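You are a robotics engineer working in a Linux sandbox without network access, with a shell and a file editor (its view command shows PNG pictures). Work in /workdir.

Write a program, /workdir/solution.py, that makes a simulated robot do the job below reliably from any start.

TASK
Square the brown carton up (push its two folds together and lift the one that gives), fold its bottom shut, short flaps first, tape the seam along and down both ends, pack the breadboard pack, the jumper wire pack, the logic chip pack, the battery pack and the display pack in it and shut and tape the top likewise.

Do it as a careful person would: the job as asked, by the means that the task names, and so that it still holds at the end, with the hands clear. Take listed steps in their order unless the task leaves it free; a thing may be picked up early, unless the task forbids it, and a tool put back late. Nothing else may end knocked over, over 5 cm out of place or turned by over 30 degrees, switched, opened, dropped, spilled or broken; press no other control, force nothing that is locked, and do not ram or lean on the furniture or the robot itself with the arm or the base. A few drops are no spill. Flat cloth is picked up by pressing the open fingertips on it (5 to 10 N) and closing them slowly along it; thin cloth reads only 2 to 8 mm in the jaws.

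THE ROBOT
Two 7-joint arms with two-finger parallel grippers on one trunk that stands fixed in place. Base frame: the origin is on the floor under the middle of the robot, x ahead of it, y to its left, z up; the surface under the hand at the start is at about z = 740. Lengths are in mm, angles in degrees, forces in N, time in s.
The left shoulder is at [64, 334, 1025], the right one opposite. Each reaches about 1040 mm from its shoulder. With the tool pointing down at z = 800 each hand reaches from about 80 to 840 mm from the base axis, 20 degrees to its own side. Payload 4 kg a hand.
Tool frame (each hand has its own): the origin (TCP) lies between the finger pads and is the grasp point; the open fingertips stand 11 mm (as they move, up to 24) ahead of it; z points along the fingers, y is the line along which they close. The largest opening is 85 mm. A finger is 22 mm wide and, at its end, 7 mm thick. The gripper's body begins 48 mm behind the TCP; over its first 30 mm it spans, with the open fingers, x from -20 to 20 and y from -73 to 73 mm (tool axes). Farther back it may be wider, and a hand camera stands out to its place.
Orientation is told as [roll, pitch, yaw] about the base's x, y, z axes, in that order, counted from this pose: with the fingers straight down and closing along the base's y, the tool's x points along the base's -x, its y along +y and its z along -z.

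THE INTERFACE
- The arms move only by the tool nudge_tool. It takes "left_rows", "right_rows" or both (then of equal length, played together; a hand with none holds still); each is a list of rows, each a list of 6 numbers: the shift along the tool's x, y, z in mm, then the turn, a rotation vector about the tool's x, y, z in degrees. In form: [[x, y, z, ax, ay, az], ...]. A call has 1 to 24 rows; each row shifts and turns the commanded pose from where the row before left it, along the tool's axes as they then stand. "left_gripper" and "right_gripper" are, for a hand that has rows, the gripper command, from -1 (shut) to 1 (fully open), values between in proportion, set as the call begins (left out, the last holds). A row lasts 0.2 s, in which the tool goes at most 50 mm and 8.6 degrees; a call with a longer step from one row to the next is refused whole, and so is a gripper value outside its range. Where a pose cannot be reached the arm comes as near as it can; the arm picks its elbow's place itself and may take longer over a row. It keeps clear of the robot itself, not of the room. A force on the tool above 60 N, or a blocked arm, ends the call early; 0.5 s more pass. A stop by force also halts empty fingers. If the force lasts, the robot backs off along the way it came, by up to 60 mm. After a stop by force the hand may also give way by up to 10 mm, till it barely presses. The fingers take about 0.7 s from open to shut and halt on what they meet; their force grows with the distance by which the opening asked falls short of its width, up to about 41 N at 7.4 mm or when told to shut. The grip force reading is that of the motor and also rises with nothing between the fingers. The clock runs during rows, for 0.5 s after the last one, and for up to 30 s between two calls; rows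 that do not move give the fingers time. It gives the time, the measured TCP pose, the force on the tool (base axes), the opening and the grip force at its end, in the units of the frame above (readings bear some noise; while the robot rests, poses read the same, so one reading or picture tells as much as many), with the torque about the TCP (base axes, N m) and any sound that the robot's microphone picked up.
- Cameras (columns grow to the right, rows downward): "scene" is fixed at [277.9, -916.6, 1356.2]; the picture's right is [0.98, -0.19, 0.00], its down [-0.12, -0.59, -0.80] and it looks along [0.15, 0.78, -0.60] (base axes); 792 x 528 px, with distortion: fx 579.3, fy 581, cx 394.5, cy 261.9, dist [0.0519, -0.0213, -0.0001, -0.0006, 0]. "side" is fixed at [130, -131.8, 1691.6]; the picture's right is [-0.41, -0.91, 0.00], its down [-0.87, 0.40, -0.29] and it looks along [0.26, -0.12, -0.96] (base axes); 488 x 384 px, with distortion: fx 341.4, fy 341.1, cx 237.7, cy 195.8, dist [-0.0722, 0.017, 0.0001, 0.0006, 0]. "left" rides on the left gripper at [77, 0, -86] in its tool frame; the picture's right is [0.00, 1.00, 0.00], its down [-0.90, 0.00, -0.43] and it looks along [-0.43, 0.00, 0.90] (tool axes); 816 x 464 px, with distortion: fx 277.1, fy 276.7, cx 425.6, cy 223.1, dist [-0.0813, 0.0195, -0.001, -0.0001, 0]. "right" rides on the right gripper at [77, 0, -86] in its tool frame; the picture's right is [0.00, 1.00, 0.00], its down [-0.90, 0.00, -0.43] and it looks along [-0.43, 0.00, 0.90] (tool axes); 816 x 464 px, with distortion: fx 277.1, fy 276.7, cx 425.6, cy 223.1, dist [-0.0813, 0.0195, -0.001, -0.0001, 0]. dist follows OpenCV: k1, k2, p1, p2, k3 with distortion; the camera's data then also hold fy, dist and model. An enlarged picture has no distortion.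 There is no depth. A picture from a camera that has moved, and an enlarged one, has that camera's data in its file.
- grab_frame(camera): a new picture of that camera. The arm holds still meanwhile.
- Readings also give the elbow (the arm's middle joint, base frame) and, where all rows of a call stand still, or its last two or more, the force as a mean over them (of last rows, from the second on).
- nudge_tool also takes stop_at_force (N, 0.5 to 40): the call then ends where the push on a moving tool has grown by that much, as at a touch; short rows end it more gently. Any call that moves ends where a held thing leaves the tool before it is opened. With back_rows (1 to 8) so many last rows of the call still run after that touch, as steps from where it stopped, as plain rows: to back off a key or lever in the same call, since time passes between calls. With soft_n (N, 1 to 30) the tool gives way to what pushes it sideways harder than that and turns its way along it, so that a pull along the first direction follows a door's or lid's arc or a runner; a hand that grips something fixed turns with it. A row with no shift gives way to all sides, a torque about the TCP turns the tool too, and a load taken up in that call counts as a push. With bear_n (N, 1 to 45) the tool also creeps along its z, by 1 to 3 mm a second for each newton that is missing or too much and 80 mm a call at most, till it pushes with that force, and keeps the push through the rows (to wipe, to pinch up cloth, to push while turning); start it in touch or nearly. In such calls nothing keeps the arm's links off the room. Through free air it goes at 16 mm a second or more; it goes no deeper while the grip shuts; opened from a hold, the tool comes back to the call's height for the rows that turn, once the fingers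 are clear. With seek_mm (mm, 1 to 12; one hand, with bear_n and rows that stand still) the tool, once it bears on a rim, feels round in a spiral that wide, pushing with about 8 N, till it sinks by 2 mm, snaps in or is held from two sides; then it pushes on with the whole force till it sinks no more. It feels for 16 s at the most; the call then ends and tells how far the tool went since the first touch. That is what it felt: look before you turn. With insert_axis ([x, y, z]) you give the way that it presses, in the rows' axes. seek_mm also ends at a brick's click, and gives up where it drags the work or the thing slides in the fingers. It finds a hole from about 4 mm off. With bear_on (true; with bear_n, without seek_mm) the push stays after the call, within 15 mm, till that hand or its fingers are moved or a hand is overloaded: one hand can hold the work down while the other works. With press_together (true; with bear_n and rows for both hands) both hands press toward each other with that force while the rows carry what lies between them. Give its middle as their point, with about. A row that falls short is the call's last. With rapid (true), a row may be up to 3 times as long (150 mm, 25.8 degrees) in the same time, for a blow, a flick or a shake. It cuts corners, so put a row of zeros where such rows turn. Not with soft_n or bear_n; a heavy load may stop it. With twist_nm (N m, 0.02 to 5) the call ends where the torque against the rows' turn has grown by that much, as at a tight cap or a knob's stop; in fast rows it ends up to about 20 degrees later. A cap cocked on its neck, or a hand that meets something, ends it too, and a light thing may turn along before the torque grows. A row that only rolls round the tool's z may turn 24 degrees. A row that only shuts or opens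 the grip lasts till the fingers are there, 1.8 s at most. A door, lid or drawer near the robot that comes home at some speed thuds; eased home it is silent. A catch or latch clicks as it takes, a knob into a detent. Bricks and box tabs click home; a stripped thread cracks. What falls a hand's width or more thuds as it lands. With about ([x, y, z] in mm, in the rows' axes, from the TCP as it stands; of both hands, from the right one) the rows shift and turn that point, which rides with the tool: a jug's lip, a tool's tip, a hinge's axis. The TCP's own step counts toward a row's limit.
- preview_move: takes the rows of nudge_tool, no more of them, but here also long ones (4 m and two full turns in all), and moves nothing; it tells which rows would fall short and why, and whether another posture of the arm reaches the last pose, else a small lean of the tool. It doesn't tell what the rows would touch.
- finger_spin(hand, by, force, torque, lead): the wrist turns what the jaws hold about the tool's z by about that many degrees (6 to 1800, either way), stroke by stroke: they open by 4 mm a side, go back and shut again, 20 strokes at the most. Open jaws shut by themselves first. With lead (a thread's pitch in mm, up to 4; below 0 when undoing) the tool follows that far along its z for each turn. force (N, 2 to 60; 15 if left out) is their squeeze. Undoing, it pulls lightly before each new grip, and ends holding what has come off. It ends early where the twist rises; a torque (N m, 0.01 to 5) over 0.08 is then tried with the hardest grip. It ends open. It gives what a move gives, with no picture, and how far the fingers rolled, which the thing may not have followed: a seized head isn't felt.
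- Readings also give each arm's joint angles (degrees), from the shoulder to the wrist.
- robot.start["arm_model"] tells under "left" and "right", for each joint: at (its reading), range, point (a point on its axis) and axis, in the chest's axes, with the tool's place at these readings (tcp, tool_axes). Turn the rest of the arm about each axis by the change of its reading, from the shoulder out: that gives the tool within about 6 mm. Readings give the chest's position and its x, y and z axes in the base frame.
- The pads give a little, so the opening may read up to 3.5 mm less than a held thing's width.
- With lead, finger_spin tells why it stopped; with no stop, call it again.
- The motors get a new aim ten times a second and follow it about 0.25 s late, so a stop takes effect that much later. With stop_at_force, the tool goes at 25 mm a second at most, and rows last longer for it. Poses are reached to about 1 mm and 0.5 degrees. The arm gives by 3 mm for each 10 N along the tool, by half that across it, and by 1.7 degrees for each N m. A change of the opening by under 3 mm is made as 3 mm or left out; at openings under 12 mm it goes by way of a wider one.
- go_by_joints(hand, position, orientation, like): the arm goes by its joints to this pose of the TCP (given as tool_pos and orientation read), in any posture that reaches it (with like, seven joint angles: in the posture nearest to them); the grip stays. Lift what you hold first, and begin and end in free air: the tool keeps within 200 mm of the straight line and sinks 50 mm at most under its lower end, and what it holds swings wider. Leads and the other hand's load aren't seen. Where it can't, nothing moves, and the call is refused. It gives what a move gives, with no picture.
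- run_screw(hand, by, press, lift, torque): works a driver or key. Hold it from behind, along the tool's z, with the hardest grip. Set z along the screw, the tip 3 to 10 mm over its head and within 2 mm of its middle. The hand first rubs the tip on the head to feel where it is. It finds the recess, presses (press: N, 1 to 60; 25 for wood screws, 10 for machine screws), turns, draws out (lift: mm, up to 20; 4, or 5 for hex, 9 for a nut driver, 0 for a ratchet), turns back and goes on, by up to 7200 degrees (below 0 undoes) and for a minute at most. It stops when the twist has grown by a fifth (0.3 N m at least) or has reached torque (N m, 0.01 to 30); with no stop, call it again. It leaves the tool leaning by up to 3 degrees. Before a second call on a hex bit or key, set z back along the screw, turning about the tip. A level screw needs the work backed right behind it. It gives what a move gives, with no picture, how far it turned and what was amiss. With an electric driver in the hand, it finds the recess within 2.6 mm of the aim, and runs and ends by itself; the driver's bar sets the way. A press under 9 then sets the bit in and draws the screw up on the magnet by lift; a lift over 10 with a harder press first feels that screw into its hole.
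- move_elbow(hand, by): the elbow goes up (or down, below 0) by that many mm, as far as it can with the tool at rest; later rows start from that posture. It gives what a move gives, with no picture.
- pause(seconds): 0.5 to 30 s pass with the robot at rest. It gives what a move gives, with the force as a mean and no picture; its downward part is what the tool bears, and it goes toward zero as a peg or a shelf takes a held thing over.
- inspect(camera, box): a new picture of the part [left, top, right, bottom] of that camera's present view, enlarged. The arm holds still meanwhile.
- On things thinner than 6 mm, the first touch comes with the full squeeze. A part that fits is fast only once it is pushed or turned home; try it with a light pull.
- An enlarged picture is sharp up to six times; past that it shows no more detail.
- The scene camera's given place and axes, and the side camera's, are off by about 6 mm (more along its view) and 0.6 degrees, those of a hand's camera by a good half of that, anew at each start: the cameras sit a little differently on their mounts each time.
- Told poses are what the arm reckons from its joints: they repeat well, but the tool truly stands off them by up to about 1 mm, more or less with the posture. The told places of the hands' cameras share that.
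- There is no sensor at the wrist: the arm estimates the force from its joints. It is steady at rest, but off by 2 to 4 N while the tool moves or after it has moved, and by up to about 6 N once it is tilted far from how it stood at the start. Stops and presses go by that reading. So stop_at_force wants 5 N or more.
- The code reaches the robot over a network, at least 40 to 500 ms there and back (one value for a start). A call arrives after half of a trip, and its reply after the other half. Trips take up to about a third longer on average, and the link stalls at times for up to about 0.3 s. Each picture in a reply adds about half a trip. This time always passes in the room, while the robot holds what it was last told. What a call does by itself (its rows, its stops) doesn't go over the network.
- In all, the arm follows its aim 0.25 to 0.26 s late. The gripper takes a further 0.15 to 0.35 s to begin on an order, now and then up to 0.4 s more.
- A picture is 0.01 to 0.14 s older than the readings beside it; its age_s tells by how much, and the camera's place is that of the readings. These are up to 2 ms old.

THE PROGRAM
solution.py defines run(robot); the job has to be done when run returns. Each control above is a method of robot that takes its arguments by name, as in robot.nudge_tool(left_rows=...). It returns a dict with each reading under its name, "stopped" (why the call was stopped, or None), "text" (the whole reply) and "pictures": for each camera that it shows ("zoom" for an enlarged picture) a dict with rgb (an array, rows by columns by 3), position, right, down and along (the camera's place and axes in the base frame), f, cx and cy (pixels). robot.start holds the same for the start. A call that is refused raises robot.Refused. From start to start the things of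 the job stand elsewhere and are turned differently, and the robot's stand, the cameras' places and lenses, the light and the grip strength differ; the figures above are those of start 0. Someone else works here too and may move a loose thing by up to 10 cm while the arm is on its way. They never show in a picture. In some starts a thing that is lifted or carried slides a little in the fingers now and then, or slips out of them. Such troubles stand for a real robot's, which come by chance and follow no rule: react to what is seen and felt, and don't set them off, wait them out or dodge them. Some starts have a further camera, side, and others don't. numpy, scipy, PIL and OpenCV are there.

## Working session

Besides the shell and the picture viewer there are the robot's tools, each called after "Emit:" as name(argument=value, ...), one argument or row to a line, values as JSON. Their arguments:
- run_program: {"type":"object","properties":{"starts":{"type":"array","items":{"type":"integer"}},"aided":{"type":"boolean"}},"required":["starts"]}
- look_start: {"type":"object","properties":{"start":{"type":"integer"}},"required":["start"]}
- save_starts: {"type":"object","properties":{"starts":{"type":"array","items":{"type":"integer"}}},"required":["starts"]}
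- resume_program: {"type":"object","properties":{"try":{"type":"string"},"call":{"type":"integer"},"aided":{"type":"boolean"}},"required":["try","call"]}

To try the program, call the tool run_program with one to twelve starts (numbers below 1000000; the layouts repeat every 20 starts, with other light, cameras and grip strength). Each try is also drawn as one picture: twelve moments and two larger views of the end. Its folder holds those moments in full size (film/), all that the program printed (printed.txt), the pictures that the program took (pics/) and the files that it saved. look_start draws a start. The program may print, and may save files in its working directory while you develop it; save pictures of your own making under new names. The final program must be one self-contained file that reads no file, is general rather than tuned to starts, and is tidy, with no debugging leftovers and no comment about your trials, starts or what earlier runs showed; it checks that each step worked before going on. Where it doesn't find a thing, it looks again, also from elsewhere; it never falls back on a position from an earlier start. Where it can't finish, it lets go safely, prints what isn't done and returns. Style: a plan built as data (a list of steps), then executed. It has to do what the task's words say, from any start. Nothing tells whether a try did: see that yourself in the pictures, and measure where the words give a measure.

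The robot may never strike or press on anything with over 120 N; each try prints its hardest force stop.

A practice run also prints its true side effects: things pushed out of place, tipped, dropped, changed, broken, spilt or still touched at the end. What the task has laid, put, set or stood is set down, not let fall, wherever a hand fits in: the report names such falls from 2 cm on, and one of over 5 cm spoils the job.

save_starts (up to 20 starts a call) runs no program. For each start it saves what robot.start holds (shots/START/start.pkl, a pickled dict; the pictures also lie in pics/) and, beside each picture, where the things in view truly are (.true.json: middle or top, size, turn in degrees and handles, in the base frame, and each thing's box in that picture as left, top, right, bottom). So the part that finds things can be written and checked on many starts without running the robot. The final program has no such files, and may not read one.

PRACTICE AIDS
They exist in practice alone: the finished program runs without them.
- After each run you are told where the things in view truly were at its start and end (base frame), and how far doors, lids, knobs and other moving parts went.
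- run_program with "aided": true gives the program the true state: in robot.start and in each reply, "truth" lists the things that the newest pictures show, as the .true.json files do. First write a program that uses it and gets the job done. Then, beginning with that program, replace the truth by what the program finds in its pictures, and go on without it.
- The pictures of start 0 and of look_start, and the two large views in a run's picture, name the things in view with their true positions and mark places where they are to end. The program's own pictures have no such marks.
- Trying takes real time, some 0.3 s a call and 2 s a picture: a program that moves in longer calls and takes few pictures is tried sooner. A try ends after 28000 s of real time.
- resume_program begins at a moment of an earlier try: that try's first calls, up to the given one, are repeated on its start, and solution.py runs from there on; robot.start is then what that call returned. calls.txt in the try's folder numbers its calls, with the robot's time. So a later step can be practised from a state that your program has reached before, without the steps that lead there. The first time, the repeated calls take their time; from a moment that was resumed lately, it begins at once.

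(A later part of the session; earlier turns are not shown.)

```bash
cd /workdir && cat src/d_job.py | sed -n 1,420p
```

```text
# ---------------------------------------------------------------- the job

ACROSS = -12.0          # the carton's yaw with a short flap by each hand
WATCH = -70.0           # the way that the left camera faces while it looks at the carton
ELSEWHERE = np.array([(0, 0), (-60, 60), (50, -50)])     # shifts of a camera that has not found a thing
FREE = TABLE + 260      # above this the hands are clear of everything
CARRY = 110             # how high the gun is carried to the carton and back
TRIES = 5               # for each step
ELBOW_OUT = 35          # the swing from which the left arm can turn the carton over
SQUARING = np.array([   # the walls' angle, the push, the hands' leans, the right tips' depth and their press
    (2, 22, 0, 0, 6, 0), (4, 25, 0, 0, 6, 0), (7, 22, 0, 0, 6, 0), (12, 16, 0, 0, 6, 0), (20, 10, 0, 0, 6, 0),
    (30, 6, 0, 0, 6, 0), (45, 2, 8, 4, 9, 0), (60, 2, 15, 10, 12, 0), (75, 2, 22, 15, 15, 0), (90, 2, 28, 24, 17, 0),
    (100, 1, 30, 42, 18, 5), (110, 1, 30, 47, 19, 9), (120, 1, 30, 47, 20, 9)], float)


def taping_yaw(place):
    """The carton's yaw at which the right arm reaches its far end and the gun's handle passes the shoulder."""
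    return -56 - 0.15 * (place[0] - 420) + 0.17 * (place[1] + 240)


def camera_over(place, height, facing=0., lean=15.):
    """The pose that has a hand's camera this high over a place of the table; at a lean of 25 it looks straight down."""
    axes = attitude(facing, lean, facing + 180)
    return T(np.r_[place[:2], TABLE + height] - axes @ CAMERA_AT, axes)


def stretch(hand, pose):
    """How far the wrist is from the shoulder."""
    return norm(at(pose, [0, 0, -WRIST]) - SHOULDER[hand])


def within_reach(hand, pose):
    """A pose in free air, shifted level so that the arm is neither stretched nor has its wrist over the shoulder."""
    way = at(pose, [0, 0, -WRIST]) - SHOULDER[hand]
    far = norm(way[:2])
    return T(way * [1, 1, 0] * (np.clip(far, 370, np.sqrt(700 ** 2 - way[2] ** 2)) / far - 1)) @ pose


def straightened(flat, share=1.):
    """The frame of the flat carton, turned about its middle toward a yaw at which both arms can square it."""
    yaw = heading(flat[:3, 0])
    return flat @ T([0, -75, 0], Rz(share * (np.clip(yaw, -8, 22) - yaw))) @ T([0, 75, 0])


def handle_lean(gun):
    """The lean with which the right hand can take a gun that lies like this, without the elbow folding up."""
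    return next((lean for lean in range(GUN_LEAN, 0, -4) if stretch('right', gun @ gun_grip(lean + 5)) > 258), 0)


def over_gun(gun):
    return raised(gun @ gun_grip(15), 170)


def between(a, b, share):
    """A pose on the way from a to b, which differ by a shift and a turn about the upright."""
    turn = heading((b[:3, :3] @ a[:3, :3].T)[:, 0])
    return T(a[:3, 3] + share * (b[:3, 3] - a[:3, 3]), Rz(share * turn) @ a[:3, :3])


class Job:
    def __init__(self, robot):
        self.arms = Arms(robot)
        self.eyes = Eyes(self.arms)
        self.front = self.side = None       # the table's front and right edges
        self.place = None                   # where the carton is worked on
        self.carton = self.tray = self.gun = None
        self.rivals = []                    # other models of the carton, until it has been measured again
        self.doubted = np.zeros(3)          # where it stood when it last seemed to have been moved
        self.gun_home = self.gun_rest = None    # where the gun belongs, and where it lies between uses
        self.grip = None                    # the right hand's pose in the gun's frame, till the gun is laid down
        self.packs = {}                     # where each was last seen
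        self.taken_from = None              # the left hand's pose when it took the pack that is being packed
        self.packed = []

    # ------------------------------------------------------------ looking

    def survey(self):
        """Find the table's edges, the tray, the flat carton and the gun, and choose the work place."""
        arms, eyes = self.arms, self.eyes
        for shift in ELSEWHERE:
            arms.fly('right', camera_over(shift + [520, -560], 420))
            arms.fly('left', camera_over(shift + [480, -130], 420))
            self.front, self.side, self.tray, self.carton, self.gun = found = eyes.survey()
            if all(thing is not None for thing in found):
                break
        else:
            raise Trouble('the table, the tray, the carton and the gun were not all found')
        self.place = np.array([np.clip(self.front + 140, 385, 480), min(-235, box(self.tray, TRAY)[..., 1].min() - 135)])

    def look_at_carton(self):
        """Measure the carton, by its model or by a rival if that fits better, and return its top."""
        arms, eyes = self.arms, self.eyes
        if eyes.just_looked():
            return self.carton.top()
        for shift in np.r_[ELSEWHERE[:1], ELSEWHERE]:
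            carton = self.carton
            middle, height = carton.frame[:2, 3] + shift, carton.highest() - TABLE + 250
            if carton.skew < -80:
                hand = 'right'
                arms.go(left=camera_over(middle + [0, 300], 300), lw=OPEN)
                arms.go(right=camera_over(middle, 280), rw=OPEN)
            else:
                hand, ahead, lying = 'left', Rz(WATCH)[:2, 0], carton.frame[2, 0] > 0.9
                if not arms.holding['right']:
                    arms.go(right=camera_over(middle + 300 * ahead, height - 20, WATCH, -10))
                arms.go(left=camera_over(middle - (160 if lying else 25) * ahead, height, WATCH, 40 if lying else 25),
                        lw=OPEN)
            found = eyes.carton(hand, [carton, *self.rivals])
            if found is not None:
                self.carton, self.rivals = found, []
                if norm(found.frame[:2, 3] - carton.frame[:2, 3]) < 45:
                    return found.top()
        raise Trouble('the carton was not found')

    def expect(self, carton, *others):
        """Measure the carton, which should have become like this model but may have stayed as it was."""
        self.carton, self.rivals = carton, [self.carton, *others]
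        self.look_at_carton()
        return self.carton

    def check_unmoved(self):
        """Raise an alarm if the carton seems moved, unless it was found unmoved here after such an alarm."""
        place = self.carton.frame[:3, 3]
        if norm(place - self.doubted) > 4 and self.eyes.carton_has_moved(self.carton):
            self.doubted = place
            raise Trouble('the carton seems to have been moved')

    def look_at_gun(self):
        """Find the gun from where the right hand is, else from elsewhere on either side of the carton."""
        gun = self.eyes.gun()
        last = at(self.gun, HANDLE_AT)[:2] - [40, 0]
        for place in (*(last + ELSEWHERE), [self.front + 40, self.side + 130], [self.front + 40, self.place[1] + 130]):
            if gun is None:
                self.arms.go(left=self.aside(), right=within_reach('right', camera_over(place, 370)))
                gun = self.eyes.gun(self.carton)
        if gun is None:
            raise Trouble('the tape gun was not found')
        self.gun = gun

    def look_at_pack(self, name):
        """Find a pack from where the left hand is, else from over the tray."""
        pack = self.eyes.pack(name, self.packs[name][:3, 3], 110, self.tray) if name in self.packs else None
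        for shift in ELSEWHERE:
            if pack is None:
                self.arms.go(left=camera_over(self.tray[:2, 3] + shift, 370, lean=20), lw=OPEN)
                pack = self.eyes.pack(name, self.tray[:3, 3], 280, self.tray)
        if pack is None:
            raise Trouble('the %s was not found' % name)
        self.packs[name] = pack

    # ------------------------------------------------------------ getting clear

    def aside(self):
        """Where the left hand is out of the right one's way."""
        return camera_over([self.front + 200, 250], 370)

    def below_free_air(self, hand):
        """How far a hand has to rise to be clear of everything, with the gun if it holds that."""
        pose = self.arms.aimed[hand]
        if hand == 'right' and self.arms.holding[hand]:
            return FREE - 70 - box(pose @ inv(self.grip), GUN_SIZE)[..., 2].min()
        return FREE - pose[2, 3]

    def retreat(self):
        """Draw both hands back and up into free air. A held pack goes back to where it lay; the gun is kept."""
        arms = self.arms
        arms.bearing.clear()
        for hand in HANDS:
            arms.take_stock(hand)
        with suppress(Trouble):
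            arms.move(**{h[0] + 'w': max(arms.opening(h) + 6, 30) for h in HANDS if not arms.holding[h]}, wait=3)
        low = [h for h in HANDS if self.below_free_air(h) > 0]
        for rise in (False, True):
            goals = {h: raised(arms.aimed[h], self.below_free_air(h)) if rise else arms.aimed[h] @ T([0, 0, -25]) for h in low}
            with suppress(Trouble):
                if goals:
                    arms.move(**goals, step=25)
        with suppress(Trouble):
            if arms.holding['left']:
                self.set_pack_down(self.taken_from, self.high_over(self.taken_from))

    def let_go(self):
        """Put the gun back where it belongs, and leave the hands clear."""
        with suppress(Trouble):
            self.put_gun_down(for_good=True)
        self.retreat()

    # ------------------------------------------------------------ squaring

    def make_room(self):
        """Lay the gun further right if it is in the way, and slide the flat carton clear of the tray."""
        left_side = [(v, 136 if abs(v) <= 30 else 106, 0) for v in range(-120, 121, 10)]
        right_side = [(v, -297 if abs(v) <= 70 else -258, 0) for v in range(-120, 121, 10)]

        def swept(flat, side):
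            return np.array([at(straightened(flat, share), side) for share in (0, 0.5, 1)])

        for attempt in range(4):
            self.look_at_carton()
            flat = goal = self.carton.ground()
            tight = distance_to(self.tray, TRAY, swept(flat, left_side)) < 10
            while tight and distance_to(self.tray, TRAY, swept(goal, left_side)) < 18:
                goal = T([0, -2, 0]) @ goal
            in_the_way = (distance_to(self.gun, GUN_SIZE, swept(goal, right_side)) < 3 or handle_lean(self.gun) < GUN_LEAN
                          or distance_to(self.gun, GUN_SIZE, np.r_[self.place, TABLE]) < 220)
            if in_the_way and self.gun_rest is None:
                self.move_gun(T([min(self.gun[0, 3], self.front + 200), min(self.gun[1, 3], self.side + 75), self.gun[2, 3]]))
            elif tight:
                self.slide_flat(flat, goal)
            else:
                return
        raise Trouble('the flat carton did not slide clear of the tray')

    def slide_flat(self, flat, goal):
        """Press the carton down, along its walls' arc if it is a little open, and drag it."""
        arms, skew = self.arms, self.carton.skew
        presses = [tips_at([0, 75 - 150 * cos(angle), 150 * sin(angle) + 4 * CARD - 10], attitude(0), OPEN)
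                   for angle in np.arange(2, max(3, 89 + skew), 8)]
        arms.go(left=camera_over(self.carton.frame[:2, 3] + [0, 300], 300))
        arms.go(right=raised(flat @ presses[-1], 45), rw=OPEN)
        self.check_unmoved()
        arms.move(right=[flat @ press for press in presses[::-1]], step=8)
        dev.note('pressed')  #dev
        arms.move(right=T([0, -4, 0]) @ goal @ presses[0], step=6)
        dev.note('slid')  #dev
        arms.move(right=[goal @ press for press in presses] + [raised(goal @ presses[-1], 70)], step=25)
        self.carton = lying_carton(goal, skew)

    def square_carton(self):
        """Push the folds together, lift the right one, and bend the walls well past square so that they stay."""
        arms = self.arms
        self.look_at_carton()
        if self.carton.skew < -45:
            self.make_room()
        found, start = self.carton.ground(), max(2., 89 + self.carton.skew)
        flat = straightened(found) if start < 30 else found
        slide = np.clip(flat[1, 3] + 260, 75, 140) if start < 30 else 0

        def shift(angle):
            return slide * max((cos(angle) - cos(start)) / 0.8, -1)

        def model(skew):
            return lying_carton(flat @ T([0, shift(89 + skew), 0]), skew)

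        def stage(angle, push):
            numbers = [np.interp(angle, SQUARING[:, 0], column) for column in SQUARING.T[1:]]
            return [numbers[0] if push is None else push] + numbers[1:]

        def stop(angle, push=None, frame=flat):
            push, lean = stage(angle, push)[:2]
            corner = [0, 106 - push + shift(angle) + 3 * sin(angle), 1.5 + 2 * FINGER * sin(lean)]
            return frame @ T(corner, Rx(-lean)) @ tips_at([0, FINGER, 0], attitude(90), 44)

        def lift(angle, push=None, frame=flat):
            push, _, lean, low, press = stage(angle, push)
            fold = [0, -105 + shift(angle) - (151 - press) * cos(angle) + push - 1.5 * sin(angle),
                    8 + (150 - press) * sin(angle - 2 * cos(min(angle, 90))) - 3 * sin(angle)]
            return frame @ T(fold, Rx(-lean)) @ tips_at([0, -FINGER, -low], attitude(-90), 44)

        def both(stages, **options):
            if stages:
                arms.move(left=[stop(*each) for each in stages], right=[lift(*each) for each in stages], **options)

        left, right = stop(start, -7, found), lift(start, -8, found)
        arms.go(left=raised(left, 150), right=raised(right, 150), lw=44, rw=44)
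        arms.move(left=raised(left, 25), right=raised(right, 25), step=35)
        self.check_unmoved()
        if arms.move(left=left, right=right, step=6, stop_at_force=12):
            raise Trouble('the fingers did not get down beside the folds')
        dev.note('down')  #dev
        if start < 30:
            both([(start, 5, straightened(found, share)) for share in (0, 0.25, 0.5, 0.75, 1)], step=6)
        dev.note('straight')  #dev
        self.carton, *self.rivals = (model(skew) for skew in (-60, FLAT, -30, 0))
        both([(start,)] + [(angle,) for angle in SQUARING[:, 0] if start < angle <= 30], step=5)
        dev.note('a30')  #dev
        if start < 45:
            both([(45,)], step=8)
            dev.note('a45')  #dev
            if (arms.give('left') - arms.give('right')) @ flat[:3, 1] > 22:
                both([(30, 3), (12, 3), (start, 3), (start, -7)], step=8)
                self.carton, *self.rivals = model(FLAT), model(-60)
                raise Trouble('the flat carton has not opened')
        both([(angle,) for angle in SQUARING[:, 0] if max(start, 45) < angle <= 100], step=12, turn=6)
        dev.note('a100')  #dev
        out = arms.aimed['left'] @ T([18, 0, -15])
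        arms.move(left=out, right=lift(110), step=6)
        dev.note('a110')  #dev
        arms.keep_pressing('right')
        arms.move(left=[T(flat[:3, :3] @ [0, 60, 50]) @ out, T(flat[:3, :3] @ [0, 190, 130]) @ out], step=25)
        dev.note('alone')  #dev
        arms.move(right=[lift(120), lift(130)], step=8)
        dev.note('a130')  #dev
        arms.move(right=raised(lift(138), -14), step=4, stop_at_force=8)
        dev.note('a135')  #dev
        arms.pause(7)
        arms.move(right=[raised(lift(angle, 0), 2) for angle in (125, 115, 105, 95)]
                  + [lift(90, -15), raised(lift(90, -30), 60)], step=15)
        dev.note('released')  #dev
        if self.expect(*(lying_carton(flat @ T([0, shift(90), 0]), skew) for skew in (0, -30, -60))).skew < -8:
            raise Trouble('the carton has not stayed square')

    # ------------------------------------------------------------ turning the carton

    def stand_carton(self, upright, *how):
        """Turn the carton a quarter over, so that its flaps are on top (upright) or at the side."""
        for attempt in range(2):
            self.look_at_carton()
            if (self.carton.frame[2, 2] > 0.9) == upright:
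                return
            if attempt == 0:
                self.tumble(*how)
        raise Trouble('the carton has not turned over')

    def tumble(self, walls, yaw, inward=0., aside=0., turn=90.):
        """Clamp two opposite walls between the hands, turn the carton and set it on the work place.

        walls: 0 for the long ones, 1 for the ends; inward: how far from the middle toward the open end
        the hands take hold; aside: how far to the right of the work place.
        """
        arms, carton = self.arms, self.carton
        axis = carton.frame[:3, walls] * np.sign(carton.frame[1, walls])
        start, start_yaw = carton.frame[:3, 3], heading(axis) - 90
        turned = Rz(-start_yaw) @ carton.frame[:3, :3]

        def carrier(share, clear=0.):
            axes = Rz(start_yaw + share * (yaw - start_yaw)) @ Ry(turn * share)
            place = start[:2] + share * (self.place - [0, aside] - start[:2])
            return T(np.r_[place, carton.rest_height(axes @ turned) + clear], axes)

        def clamp(hand, gap):
            out = np.array([0, SIDE[hand], 0])
            axes = Ry(-18 if hand == 'left' else -33) @ attitude(-90 * SIDE[hand], 55, 90 * SIDE[hand])
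            return touching(out * ((WIDTH, LENGTH)[walls] + CARD + gap) - inward * turned[:, 2], out, axes, 40)

        def both(stages, **options):
            arms.move(**{h: [frame @ clamp(h, gap) for frame, gap in stages] for h in HANDS}, **options)

        after = carton.moved_to(carrier(1) @ T(rotation=turned))
        above = carton.highest() - start[2] + 20
        arms.fly('left', carrier(0, above + 100) @ clamp('left', 35), ELBOW_OUT)
        both([(carrier(0, above), 35), (carrier(0), 25)], lw=40, rw=40)
        self.check_unmoved()
        both([(carrier(0), 4), (carrier(0), -9)], step=12)
        dev.note('clamped')  #dev
        self.rivals = [after]
        both([(carrier(0, 20), -9)], step=15)
        both([(carrier(share, 20), -9) for share in np.linspace(0, 1, 10)[1:]], step=25, turn=6)
        dev.note('turned')  #dev
        self.carton, self.rivals = after, [carton]
        both([(carrier(1, 5), -9), (carrier(1), -9)], step=8)
        both([(carrier(1), 3), (carrier(1, 20), 22)], step=12)
        dev.note('set')  #dev
        both([(carrier(1, after.highest() - after.frame[2, 3] + 20), 35)])

    def turn_carton(self, wanted=None):
        """Slide the carton by one long flap to the work place, and turn it to the yaw wanted, or for taping."""
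        arms, wanted = self.arms, wanted or taping_yaw(self.place)
        top, goal = self.look_at_carton(), T(np.r_[self.place, self.carton.top()[2, 3]], Rz(wanted))
        for attempt in range(3):
            if self.is_placed(wanted):
                return
            carton = self.carton
            pinch = T([WIDTH - 55 * sin(carton.flaps[1]), WIDTH * sin(carton.skew), 55 - CARD], attitude(90))
            arms.move(left=T([0, 100, 0]) @ arms.aimed['left'], right=raised(top @ pinch, 70), rw=50)
            self.check_unmoved()
            if arms.move(right=top @ pinch, step=25):
                raise Trouble('the fingers did not get round the flap')
            arms.move(rw=0, wait=4)
            dev.note('pinched')  #dev
            way = [between(top, goal, share) @ raised(pinch, 2) for share in np.linspace(0, 1, 6)]
            arms.move(right=way + [goal @ pinch], step=15, turn=5)
            arms.move(rw=40, wait=3)
            arms.move(right=raised(goal @ pinch, 80))
            self.carton = carton._replace(frame=goal @ T([0, 0, -LID]))
            top = self.look_at_carton()
        if not self.is_placed(wanted):
            raise Trouble('the carton does not stay at the work place')

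    def is_placed(self, yaw, slack=1.):
        frame = self.carton.frame
        return norm(frame[:2, 3] - self.place) < 15 * slack and abs(wrap(heading(frame[:3, 0]) - yaw)) < 4 * slack

    # ------------------------------------------------------------ flaps

    def fold_short_flaps(self, bend):
        """Both hands push the short flaps in past level at once, and hold them till they have set."""
        arms = self.arms
        self.look_at_carton()
        if self.carton.flaps[2] >= 45:
            return
        self.turn_carton(ACROSS)
        top = self.carton.top()

        def pose(hand, fold, gap=0.):
            side = SIDE[hand]
            out = np.array([0, side, 0.])
            normal = out * cos(fold) + UP * sin(fold)
            point = [0, side * LENGTH, SHORT_HINGE - LID] + 55 * (UP * cos(fold) - out * sin(fold)) + normal * (CARD + gap)
            return top @ touching(point, normal, attitude(90 * side, 12, 90 * side), 0)

        def both(folds, gap=0., lift=0., **options):
            arms.move(**{h: [raised(pose(h, f, gap), lift) for f in folds] for h in HANDS}, **options)

        both([0], 18, 70, lw=0, rw=0)
        self.check_unmoved()
        both([0], 18)
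        both(np.linspace(0, bend, 10), step=12)
        dev.note('bent')  #dev
        arms.pause(12)
        both(np.linspace(bend, 60, 5), step=20)
        both([55], 10, 80)
        if self.expect(self.carton.folded(0, 0, 0.6 * bend)).flaps[2] < 30:
            raise Trouble('the short flaps have not stayed in')

    def fold_long_flaps(self):
        """The right hand keeps the short flaps level while the left folds its flap; then the right folds its own."""
        arms = self.arms
        self.look_at_carton()
        if min(self.carton.flaps[:2]) >= 35:
```

```bash
cd /workdir && cat src/d_job.py | sed -n 420,840p
```

```text
        if min(self.carton.flaps[:2]) >= 35:
            return
        self.turn_carton()
        top = self.carton.top()

        def bridge(height):
            return top @ tips_at([50, 0, SHORT_HINGE - LID + CARD + height], attitude(0), OPEN)

        def on_edge(fold, gap=0.):
            lean = np.interp(fold, [0, 50], [24, 40])
            edge = np.array([-WIDTH + FLAP * sin(fold) - CARD * cos(fold), 20, FLAP * cos(fold) + CARD * (sin(fold) - 1)])
            slope = min(lean, 90 - fold)
            heel = edge - 14 * np.array([cos(slope), 0, sin(slope)]) + [0, 0, gap]
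            axes = attitude(0, lean, 180)
            return top @ tips_at(heel + FINGER * axes[:, 0], axes, 60)

        def outside(fold, gap=0.):
            normal = np.array([cos(fold), 0, sin(fold)])
            point = np.array([WIDTH - 55 * sin(fold), 10, 55 * cos(fold) - CARD]) + normal * (CARD + gap)
            return top @ touching(point, normal, attitude(0, 28, 0), 60)

        start = self.carton.flaps[0]
        arms.move(left=on_edge(start, 50), right=bridge(130), lw=60, rw=OPEN)
        self.check_unmoved()
        arms.move(left=on_edge(start, 8), right=bridge(35), step=30)
        arms.move(right=bridge(-2), step=12)
        dev.note('bridge')  #dev
        arms.move(left=[on_edge(max(start, fold), gap) for fold, gap in ((0, -5), (10, -6), (20, -6))], step=6)
        dev.note('n20')  #dev
        arms.move(left=[on_edge(max(start, 35), -5), on_edge(50, -4)], step=8)
        dev.note('n50')  #dev
        arms.keep_pressing('left')
        arms.move(right=[bridge(60), bridge(110)], step=30)
        arms.move(left=[on_edge(65, -4), on_edge(80, -4), on_edge(90, -11)], right=raised(outside(0, 20), 50), rw=60, step=12)
        arms.keep_pressing('left')
        dev.note('n90')  #dev
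        arms.move(right=[outside(0, 20), outside(0, 5)], step=25)
        arms.move(right=[outside(fold) for fold in (0, 10, 20, 35)] + [outside(50, -1), outside(68, -3)], step=8)
        dev.note('f68')  #dev
        arms.keep_pressing('right')
        arms.move(left=[on_edge(90), on_edge(75), on_edge(60), on_edge(45), on_edge(40, 30)], step=15)
        arms.move(right=[outside(80, -4), outside(90, -6)], step=8)
        dev.note('f90')  #dev
        arms.pause(5)
        arms.move(right=[outside(75), outside(60), outside(45), raised(outside(40), 40)], step=15)
        if min(self.expect(*(self.carton.folded(*long, 88) for long in ((48, 48), (48, 8), (8, 48)))).flaps[:2]) < 35:
            raise Trouble('the long flaps have not stayed in')

    # ------------------------------------------------------------ packing

    def pack(self, name):
        """Take a pack across its width and set it on its stack in the carton."""
        arms, pack = self.arms, PACKS[name]
        width, height = pack.size[1:]
        lean, facing, along = ((0, -90, 35), (15, 90, -53))[pack.stack]
        if not self.packed or self.eyes.carton_has_moved(self.carton):
            self.turn_carton(ACROSS)
        floor = CARD - SHORT_HINGE + sum(PACKS[other].size[2] for other in self.packed if PACKS[other].stack == pack.stack)
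        goal = self.carton.frame @ tips_at([0, along, floor + 7], attitude(facing, lean, facing), width)

        def is_in():
            arms.go(left=self.hover(goal))
            return self.eyes.pack(name, at(self.carton.frame, [0, along, floor + height / 2]), 50) is not None

        if self.taken_from is None or not is_in():
            self.take_pack(name, tips_at([0, 0, 7 - height / 2], attitude(0, lean, 0), width))
            way = [within_reach('left', pose) for pose in arms.level_way('left', self.high_over(goal))]
            arms.move(left=way + [self.hover(goal)])
            self.check_unmoved()
            self.set_pack_down(goal, self.hover(goal))
            if not is_in():
                print('The %s was set down in the carton, but is not seen to lie level there.' % name)
        self.packed.append(name)
        self.taken_from = None

    def hover(self, pose, clear=35):
        """The pose, raised to just above the carton's flaps."""
        return raised(pose, self.carton.highest() + clear - pose[2, 3])

    def high_over(self, pose):
        return within_reach('left', self.hover(pose, 58))

    def take_pack(self, name, grip):
        arms, width = self.arms, PACKS[name].size[1]

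        def awkward(pose):
            roll = abs(wrap(heading(pose[:3, 0]) - arms.outward('left', pose)))
            room = min(distance_to(self.carton.frame, (2 * WIDTH, 2 * LENGTH), at(pose, HAND)),
                       self.front + 430 - at(pose, HAND)[:, 0].max())
            return (roll / 20 + max(roll - 165, 0) * 9 + max(25 - room, 0) + max(stretch('left', pose) - 640, 0)
                    - 25 * arms.is_near('left', raised(pose, 55)))

        def best_hold():
            return min((self.packs[name] @ T(rotation=Rz(turn)) @ grip for turn in (0, 180)), key=awkward)

        if name not in self.packs:
            self.look_at_pack(name)
        arms.go(left=self.high_over(best_hold()), lw=width + 14)
        self.look_at_pack(name)
        hold = best_hold()
        for attempt in range(3):
            if not arms.is_near('left', hold, 300, 30):
                arms.move(left=self.high_over(hold))
            arms.move(left=raised(hold, 55))
            self.look_at_pack(name)
            hold = best_hold()
            if arms.is_near('left', raised(hold, 55)):
                break
        else:
            raise Trouble('the %s was not found at rest' % name)
        arms.move(left=raised(hold, 28), step=20)
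        if arms.move(left=hold, step=6, stop_at_force=9) and arms.pose('left')[2, 3] > hold[2, 3] + 4:
            self.draw_pack_clear(name, inv(self.packs[name]) @ hold)
            raise Trouble('the fingers did not get down beside the %s' % name)
        arms.move(lw=0, wait=4)
        dev.note('grip ' + name)  #dev
        if abs(arms.opening('left') - width + 1) > 5:
            raise Trouble('the fingers did not close on the %s' % name)
        arms.holding['left'], self.taken_from = width, hold
        arms.move(left=raised(hold, 40), step=12)
        arms.move(left=self.high_over(hold), step=35)

    def draw_pack_clear(self, name, grip):
        """Press on a pack and slide it to the nearest spot that leaves room for the fingers beside it."""
        arms, (_, width, height) = self.arms, PACKS[name].size
        arms.move(left=raised(arms.aimed['left'], 90), step=25)
        self.packs.clear()
        for other in PACKS:
            if other not in self.packed:
                self.look_at_pack(other)
        pack = self.packs[name]
        body = at(pack, along_edges(box(T(), PACKS[name].size)[-1:], 8)[0].reshape(-1, 3))
        fingers = at(pack, [(x, side * (width / 2 + out), 0) for x in (-16, -5, 5, 16) for out in (7, 16) for side in (-1, 1)])
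        in_tray = distance_to(self.tray, TRAY, pack[:3, 3]) < 0
        others = [(pose, PACKS[other].size) for other, pose in self.packs.items() if other != name]
        others += [] if in_tray else [(self.tray, TRAY)]

        def merit(shift):
            points = np.r_[fingers + shift, body + shift, body + shift / 2]
            room = min([4] + [distance_to(pose, size, points) for pose, size in others])
            rim = (TRAY[:2] / 2 - abs(at(inv(self.tray), body + shift)[:, :2])).min() if in_tray else 9
            return room + min(rim - 6, 0) - 0.08 * norm(shift)

        shift = max(np.mgrid[-48:49:4, -48:49:4, :1].reshape(3, -1).T, key=merit)
        dev.note('drag', shift, merit(shift), merit(0 * shift))  #dev
        if shift.any():
            press = pack @ touching([0, 0, height / 2 - 4], UP, grip[:3, :3], width - 18)
            arms.go(left=self.high_over(press), lw=width - 18)
            arms.move(left=raised(press, 25))
            arms.move(left=press, step=6)
            dev.note('press')  #dev
            arms.move(left=T(shift * (1 + 3 / norm(shift))) @ press, step=4)
            dev.note('dragged')  #dev
            arms.move(left=raised(arms.aimed['left'], 60), step=20)
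            self.packs[name] = T(shift) @ pack

    def set_pack_down(self, goal, above):
        arms, width = self.arms, self.arms.holding['left']
        arms.move(left=arms.level_way('left', above) + [raised(goal, 45), raised(goal, 20)], step=25)
        arms.move(left=raised(goal, -8), step=3, stop_at_force=6)
        dev.note('set', f1(arms.pose('left')[:3, 3] - goal[:3, 3]))  #dev
        arms.holding['left'] = 0
        arms.move(lw=width + 8, wait=3)
        arms.move(left=[raised(goal, 40), above], step=35)

    # ------------------------------------------------------------ the tape gun

    def take_gun(self, lean, lift):
        arms, grip = self.arms, gun_grip(lean)
        arms.go(right=over_gun(self.gun), rw=50)
        self.look_at_gun()
        if not is_on(ON_PLATE, self.gun):
            raise Trouble('the tape gun has fallen over')
        for attempt in range(3):
            arms.go(right=raised(self.gun @ grip, 60))
            closer = self.eyes.gun()
            self.gun = self.gun if closer is None else closer
            if arms.is_near('right', raised(self.gun @ grip, 60)):
                break
        if self.gun_home is None:
            self.gun_home = self.gun
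        self.lift_gun(grip, HANDLE, lift)

    def lift_gun(self, grip, width, lift):
        arms = self.arms
        arms.move(right=raised(self.gun @ grip, 35), step=20)
        if arms.move(right=self.gun @ grip, step=6, stop_at_force=12):
            raise Trouble('the fingers did not get down beside the tape gun')
        arms.move(rw=0, wait=5)
        if abs(arms.opening('right') - width) > width / 4:
            raise Trouble('the fingers did not close on the tape gun')
        arms.holding['right'], self.grip = width, grip
        arms.move(right=raised(self.gun @ grip, 30), step=12)
        arms.move(right=raised(self.gun @ grip, lift), step=30)
        dev.note('gun')  #dev

    def carrying_height(self, where):
        """Low over the table if the gun stays on its side of the carton and hardly turns, else over the carton."""
        turn = heading((where[:3, :3] @ self.gun[:3, :3].T)[:, 0])
        return 40 if abs(turn) < 35 and self.gun[1, 3] < self.place[1] - 190 else self.carton.highest() - TABLE + 50

    def tip_gun(self):
        """Give a fallen gun a quarter turn: by the handle from its hub onto its nose, by the roll onto its plate."""
        arms, gun, spot, yaw = self.arms, self.gun, np.array([self.front + 150, self.place[1] - 215]), -20
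        if is_on(ON_HUB, gun):
            grips = {lean: T(HANDLE_AT - [30, 0, 0], ON_HUB @ attitude(0, lean, 180)) for lean in (10, 0, -10, -20)}
            lean = next((lean for lean in grips if stretch('right', gun @ grips[lean]) > 258), -20)
            grip, width = grips[lean], HANDLE
            level = resting_gun(spot + [60, -40], Rz(yaw - heading(gun[:3, 0])) @ gun[:3, :3])
            goal = level if lean < 0 else resting_gun(spot, Rz(yaw) @ ON_NOSE)
        else:
            turn = yaw + 90 - heading(gun[:3, 2])
            grip, width = inv(gun) @ T(at(gun, ROLL_AT) + 20 * UP, attitude(yaw - turn)), 56
            level = resting_gun(spot, Rz(turn) @ gun[:3, :3])
            goal = resting_gun(spot - 55 * Rz(yaw)[:2, 1], swing(64, yaw - 90) @ level[:3, :3])
        height = max(self.carrying_height(level), 60)
        arms.go(right=raised(gun @ grip, 200), rw=min(width + 40, OPEN))
        try:
            self.lift_gun(grip, width, height)
            arms.move(right=arms.level_way('right', raised(level @ grip, height)), step=35)
            arms.move(right=[raised(goal @ grip, 60), raised(goal @ grip, 20)], step=25)
        finally:
            if arms.holding['right']:
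                arms.holding['right'], self.gun = 0, arms.aimed['right'] @ inv(grip)
                arms.move(right=raised(arms.aimed['right'], TABLE - at(self.gun, ROLL_AT)[2]), step=5, stop_at_force=7)
                dev.note('tipped', f1(arms.pose('right')[:3, 3] - (goal @ grip)[:3, 3]))  #dev
                arms.move(rw=min(width + 40, OPEN), wait=4)
        out = arms.aimed['right'] @ T([0, 0, -70])
        arms.move(right=[out, raised(out, 200)], step=15)

    def check_grip(self):
        """Measure how the gun sits in the fingers."""
        grip = self.eyes.grip(self.grip)
        if grip is not None:
            self.grip = grip
        if grip is None or grip_lean(grip) > GUN_LEAN + 14:
            raise Trouble('the tape gun has turned in the fingers')

    def lay_gun(self, where):
        """Lower the gun till it touches. If it hangs nose down, let it down the rest of the way round its nose."""
        arms = self.arms

        def sag():
            return max(grip_lean(self.grip) - handle_lean(where) - 8, 0)

        def propped(angle):
            return where @ nodded(NOSE_AT, angle) @ nodded(HANDLE_AT, sag() - angle) @ self.grip

        height = max(40, arms.aimed['right'][2, 3] - where[2, 3])
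        arms.move(right=[raised(propped(0), height), raised(propped(0), min(height, CARRY))])
        grip = self.eyes.grip(self.grip)
        if grip is not None:
            self.grip = grip
            arms.move(right=[raised(propped(sag()), rise) for rise in (40, 20)], step=30)
        arms.move(right=raised(propped(0), -8), step=4, stop_at_force=7)
        left_over = arms.pose('right')[2, 3] - propped(0)[2, 3]
        dev.note('laid', f1([left_over, sag()]))  #dev
        if left_over > 10:
            angle = np.degrees(np.arcsin(min(left_over / 185, 1)))
            arms.move(right=[raised(arms.aimed['right'], 10), raised(propped(angle), 10)], step=20)
            arms.move(right=[propped(a) for a in np.linspace(angle, -3, 8)], step=5, stop_at_force=15)
            dev.note('eased', f1([arms.pose('right')[2, 3] - propped(0)[2, 3]]))  #dev
        arms.holding['right'], self.gun, self.grip = 0, where, None
        arms.move(rw=50, wait=4)
        arms.move(right=[raised(arms.aimed['right'], 60), over_gun(where)], step=35)
        self.look_at_gun()

    def gun_lies_at(self, where):
        off = step_between(where, self.gun)
        return not self.arms.holding['right'] and norm(off[:3]) < 20 and norm(off[3:]) < 12

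    def move_gun(self, where):
        askew = abs(heading(self.gun[:3, 0])) > 35
        self.take_gun(0 if askew else min(handle_lean(self.gun), handle_lean(where)), self.carrying_height(where))
        self.lay_gun(where)
        self.gun_rest = where

    def put_gun_down(self, for_good=False):
        """Lay the gun where it rests between uses or, for good, where it was found."""
        if self.gun_home is None:
            return
        rest = self.gun_home if self.gun_rest is None else self.gun_rest
        if self.arms.holding['right']:
            self.lay_gun(rest)
        else:
            self.look_at_gun()
        self.see_gun_to(self.gun_home if for_good else rest)

    def see_gun_to(self, where):
        """Make sure that the gun lies on its plate at a place."""
        for attempt in range(5):
            if self.gun_lies_at(where):
                self.grip = None
                return
            if not is_on(ON_PLATE, self.gun):
                self.look_at_gun()
            self.arms.go(left=self.aside())
            if is_on(ON_PLATE, self.gun):
                self.move_gun(where)
            else:
                self.tip_gun()
                self.look_at_gun()
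        raise Trouble('the tape gun does not lie in its place')

    def tape_seam(self):
        """Roll the tape up the far end, along the seam and down the near end, while the left hand holds."""
        arms = self.arms
        if self.grip is not None or not is_on(ON_PLATE, self.gun):
            self.put_gun_down()
        self.look_at_carton()
        if not self.is_placed(taping_yaw(self.place)):
            self.tumble(0, taping_yaw(self.place) + 90, turn=0)
        self.take_gun(GUN_LEAN, CARRY)
        arms.fly('right', T([40, 0, 0]) @ raised(self.gun @ self.grip, CARRY))
        self.check_grip()
        top = self.look_at_carton()
        if not self.is_placed(taping_yaw(self.place), 1.5):
            raise Trouble('the carton is not at the work place')

        def straddle(height):
            axes = attitude(36, 36, 216)
            return top @ tips_at(np.array([3, -45, height]) + FINGER * axes[:, 0], axes, OPEN)

        def anchor(height, x=-58):
            axes = attitude(0, 45, 180)
            return top @ tips_at(np.array([x, 0, height]) + FINGER * axes[:, 0], axes, OPEN)

        def roll(*stages, **options):
            arms.move(right=[top @ gun_upright(*stage) @ self.grip for stage in stages], **options)

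        def beside(u):
            return top @ T([150, 0, 60], Ry(-35)) @ gun_upright(u, 0, -25) @ self.grip

        def against_end(free, depth):
            """Where the roller, which was sent to u = free, has to be sent to press on the end wall there."""
            lag = at(inv(top) @ arms.pose('right') @ inv(self.grip), ROLLER_AT)[1] - free
            return np.sign(free) * (end - depth) - lag

        end = LENGTH + CARD + ROLLER
        arms.move(left=straddle(70))
        self.check_unmoved()
        arms.move(left=[straddle(45), straddle(-12)], step=12)
        arms.keep_pressing('left')
        dev.note('straddle')  #dev
        arms.move(right=beside(110))
        roll((end + 10, 30, -5), (end + 12, 5, -3))
        self.check_grip()
        arms.sounds.clear()
        roll((end + 8, -TAB, 1), step=25)
        dev.note('free')  #dev
        far = against_end(end + 8, 11)
        roll((far, -TAB, 1), step=5, wait=1)
        dev.note('wall')  #dev
        roll((far, -8, 1), step=8)
        dev.note('up')  #dev
        roll((end - 8, 4, 1), (end - 11, 10, 0), (end - 20, 9.5, 0), (end - 30, 7, 0), step=4)
        dev.note('corner')  #dev
        roll((37, 6, -5), step=10)
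        dev.note('half')  #dev
        if not any('rip' in sound for sound in arms.sounds):
            raise Trouble('the tape has not caught')
        arms.keep_pressing('right')
        arms.move(left=straddle(40), step=20)
        arms.move(left=[T(top[:3, :3] @ [-80, -10, 0]) @ straddle(50), anchor(40, -75), anchor(10)], step=35)
        arms.move(left=anchor(-13), step=8)
        arms.keep_pressing('left')
        self.check_grip()
        dev.note('anchor')  #dev
        roll((-10, 6, -15), (-60, 5, -38), (-104, 5, -55), step=10, turn=4)
        dev.note('end')  #dev
        roll((10 - end, 7, -55), (2 - end, 5, -55), (-end - 10, 2, -55), (-end - 10, -9, -55), step=4)
        dev.note('out')  #dev
        near = against_end(-end - 10, 10)
        roll((near, -9, -55), step=4, wait=1)
        dev.note('over')  #dev
        roll((near, -TAB, -55), step=6)
        dev.note('down')  #dev
        roll((near - 6, -TAB, -42), (-1 - end, -TAB, -25), step=6, turn=3)
        dev.note('cut')  #dev
        roll((-end - 30, -TAB, -20), step=15)
        roll((-end - 35, 30, -25, 12), step=25)
        arms.move(left=[anchor(10), anchor(90, -110)], step=30)
        arms.move(right=beside(-end))
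        dev.note('away')  #dev
        arms.move(right=T([40, 0, 0]) @ raised(self.gun @ self.grip, CARRY))
        arms.go(right=arms.aimed['right'])
        if min(self.expect(self.carton.folded(90, 90, 90)).flaps[:2]) < 65:
            raise Trouble('the tape does not hold the flaps shut')
        self.carton = self.carton.folded(90, 90, 90)
        self.check_tape()

    def check_tape(self):
        """Look for the tape on the seam and, from beyond each end, on that end."""
        top = self.carton.top()
        for side in (0, -1, 1):
            if side:
                self.arms.move(left=camera_over(at(top, [0, 190 * side, 0]), top[2, 3] - TABLE + 190, WATCH, 25))
            if not self.eyes.tape(top, side):
                raise Trouble('the tape is missing on the %s' % ('seam', 'far end', 'near end')[side])


def plan():
    """The steps of the job: what each does, the method that does it and that method's arguments."""
    def shut(end, bend):
        return [('fold the short %s flaps' % end, Job.fold_short_flaps, bend),
                ('fold the long %s flaps' % end, Job.fold_long_flaps),
                ('tape the %s' % end, Job.tape_seam),
                ('put the tape gun down', Job.put_gun_down, end == 'top')]

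    return [('find the things', Job.survey),
            ('square the carton up', Job.square_carton),
            ('stand it bottom up', Job.stand_carton, True, 1, -10),
            *shut('bottom', 125),
            ('turn the carton on its end', Job.stand_carton, False, 0, -7),
            ('turn the carton on its bottom', Job.stand_carton, True, 0, -2, 18, 35),
            *[('pack the %s' % name, Job.pack, name) for name in PACKS],
            *shut('top', 103)]
```

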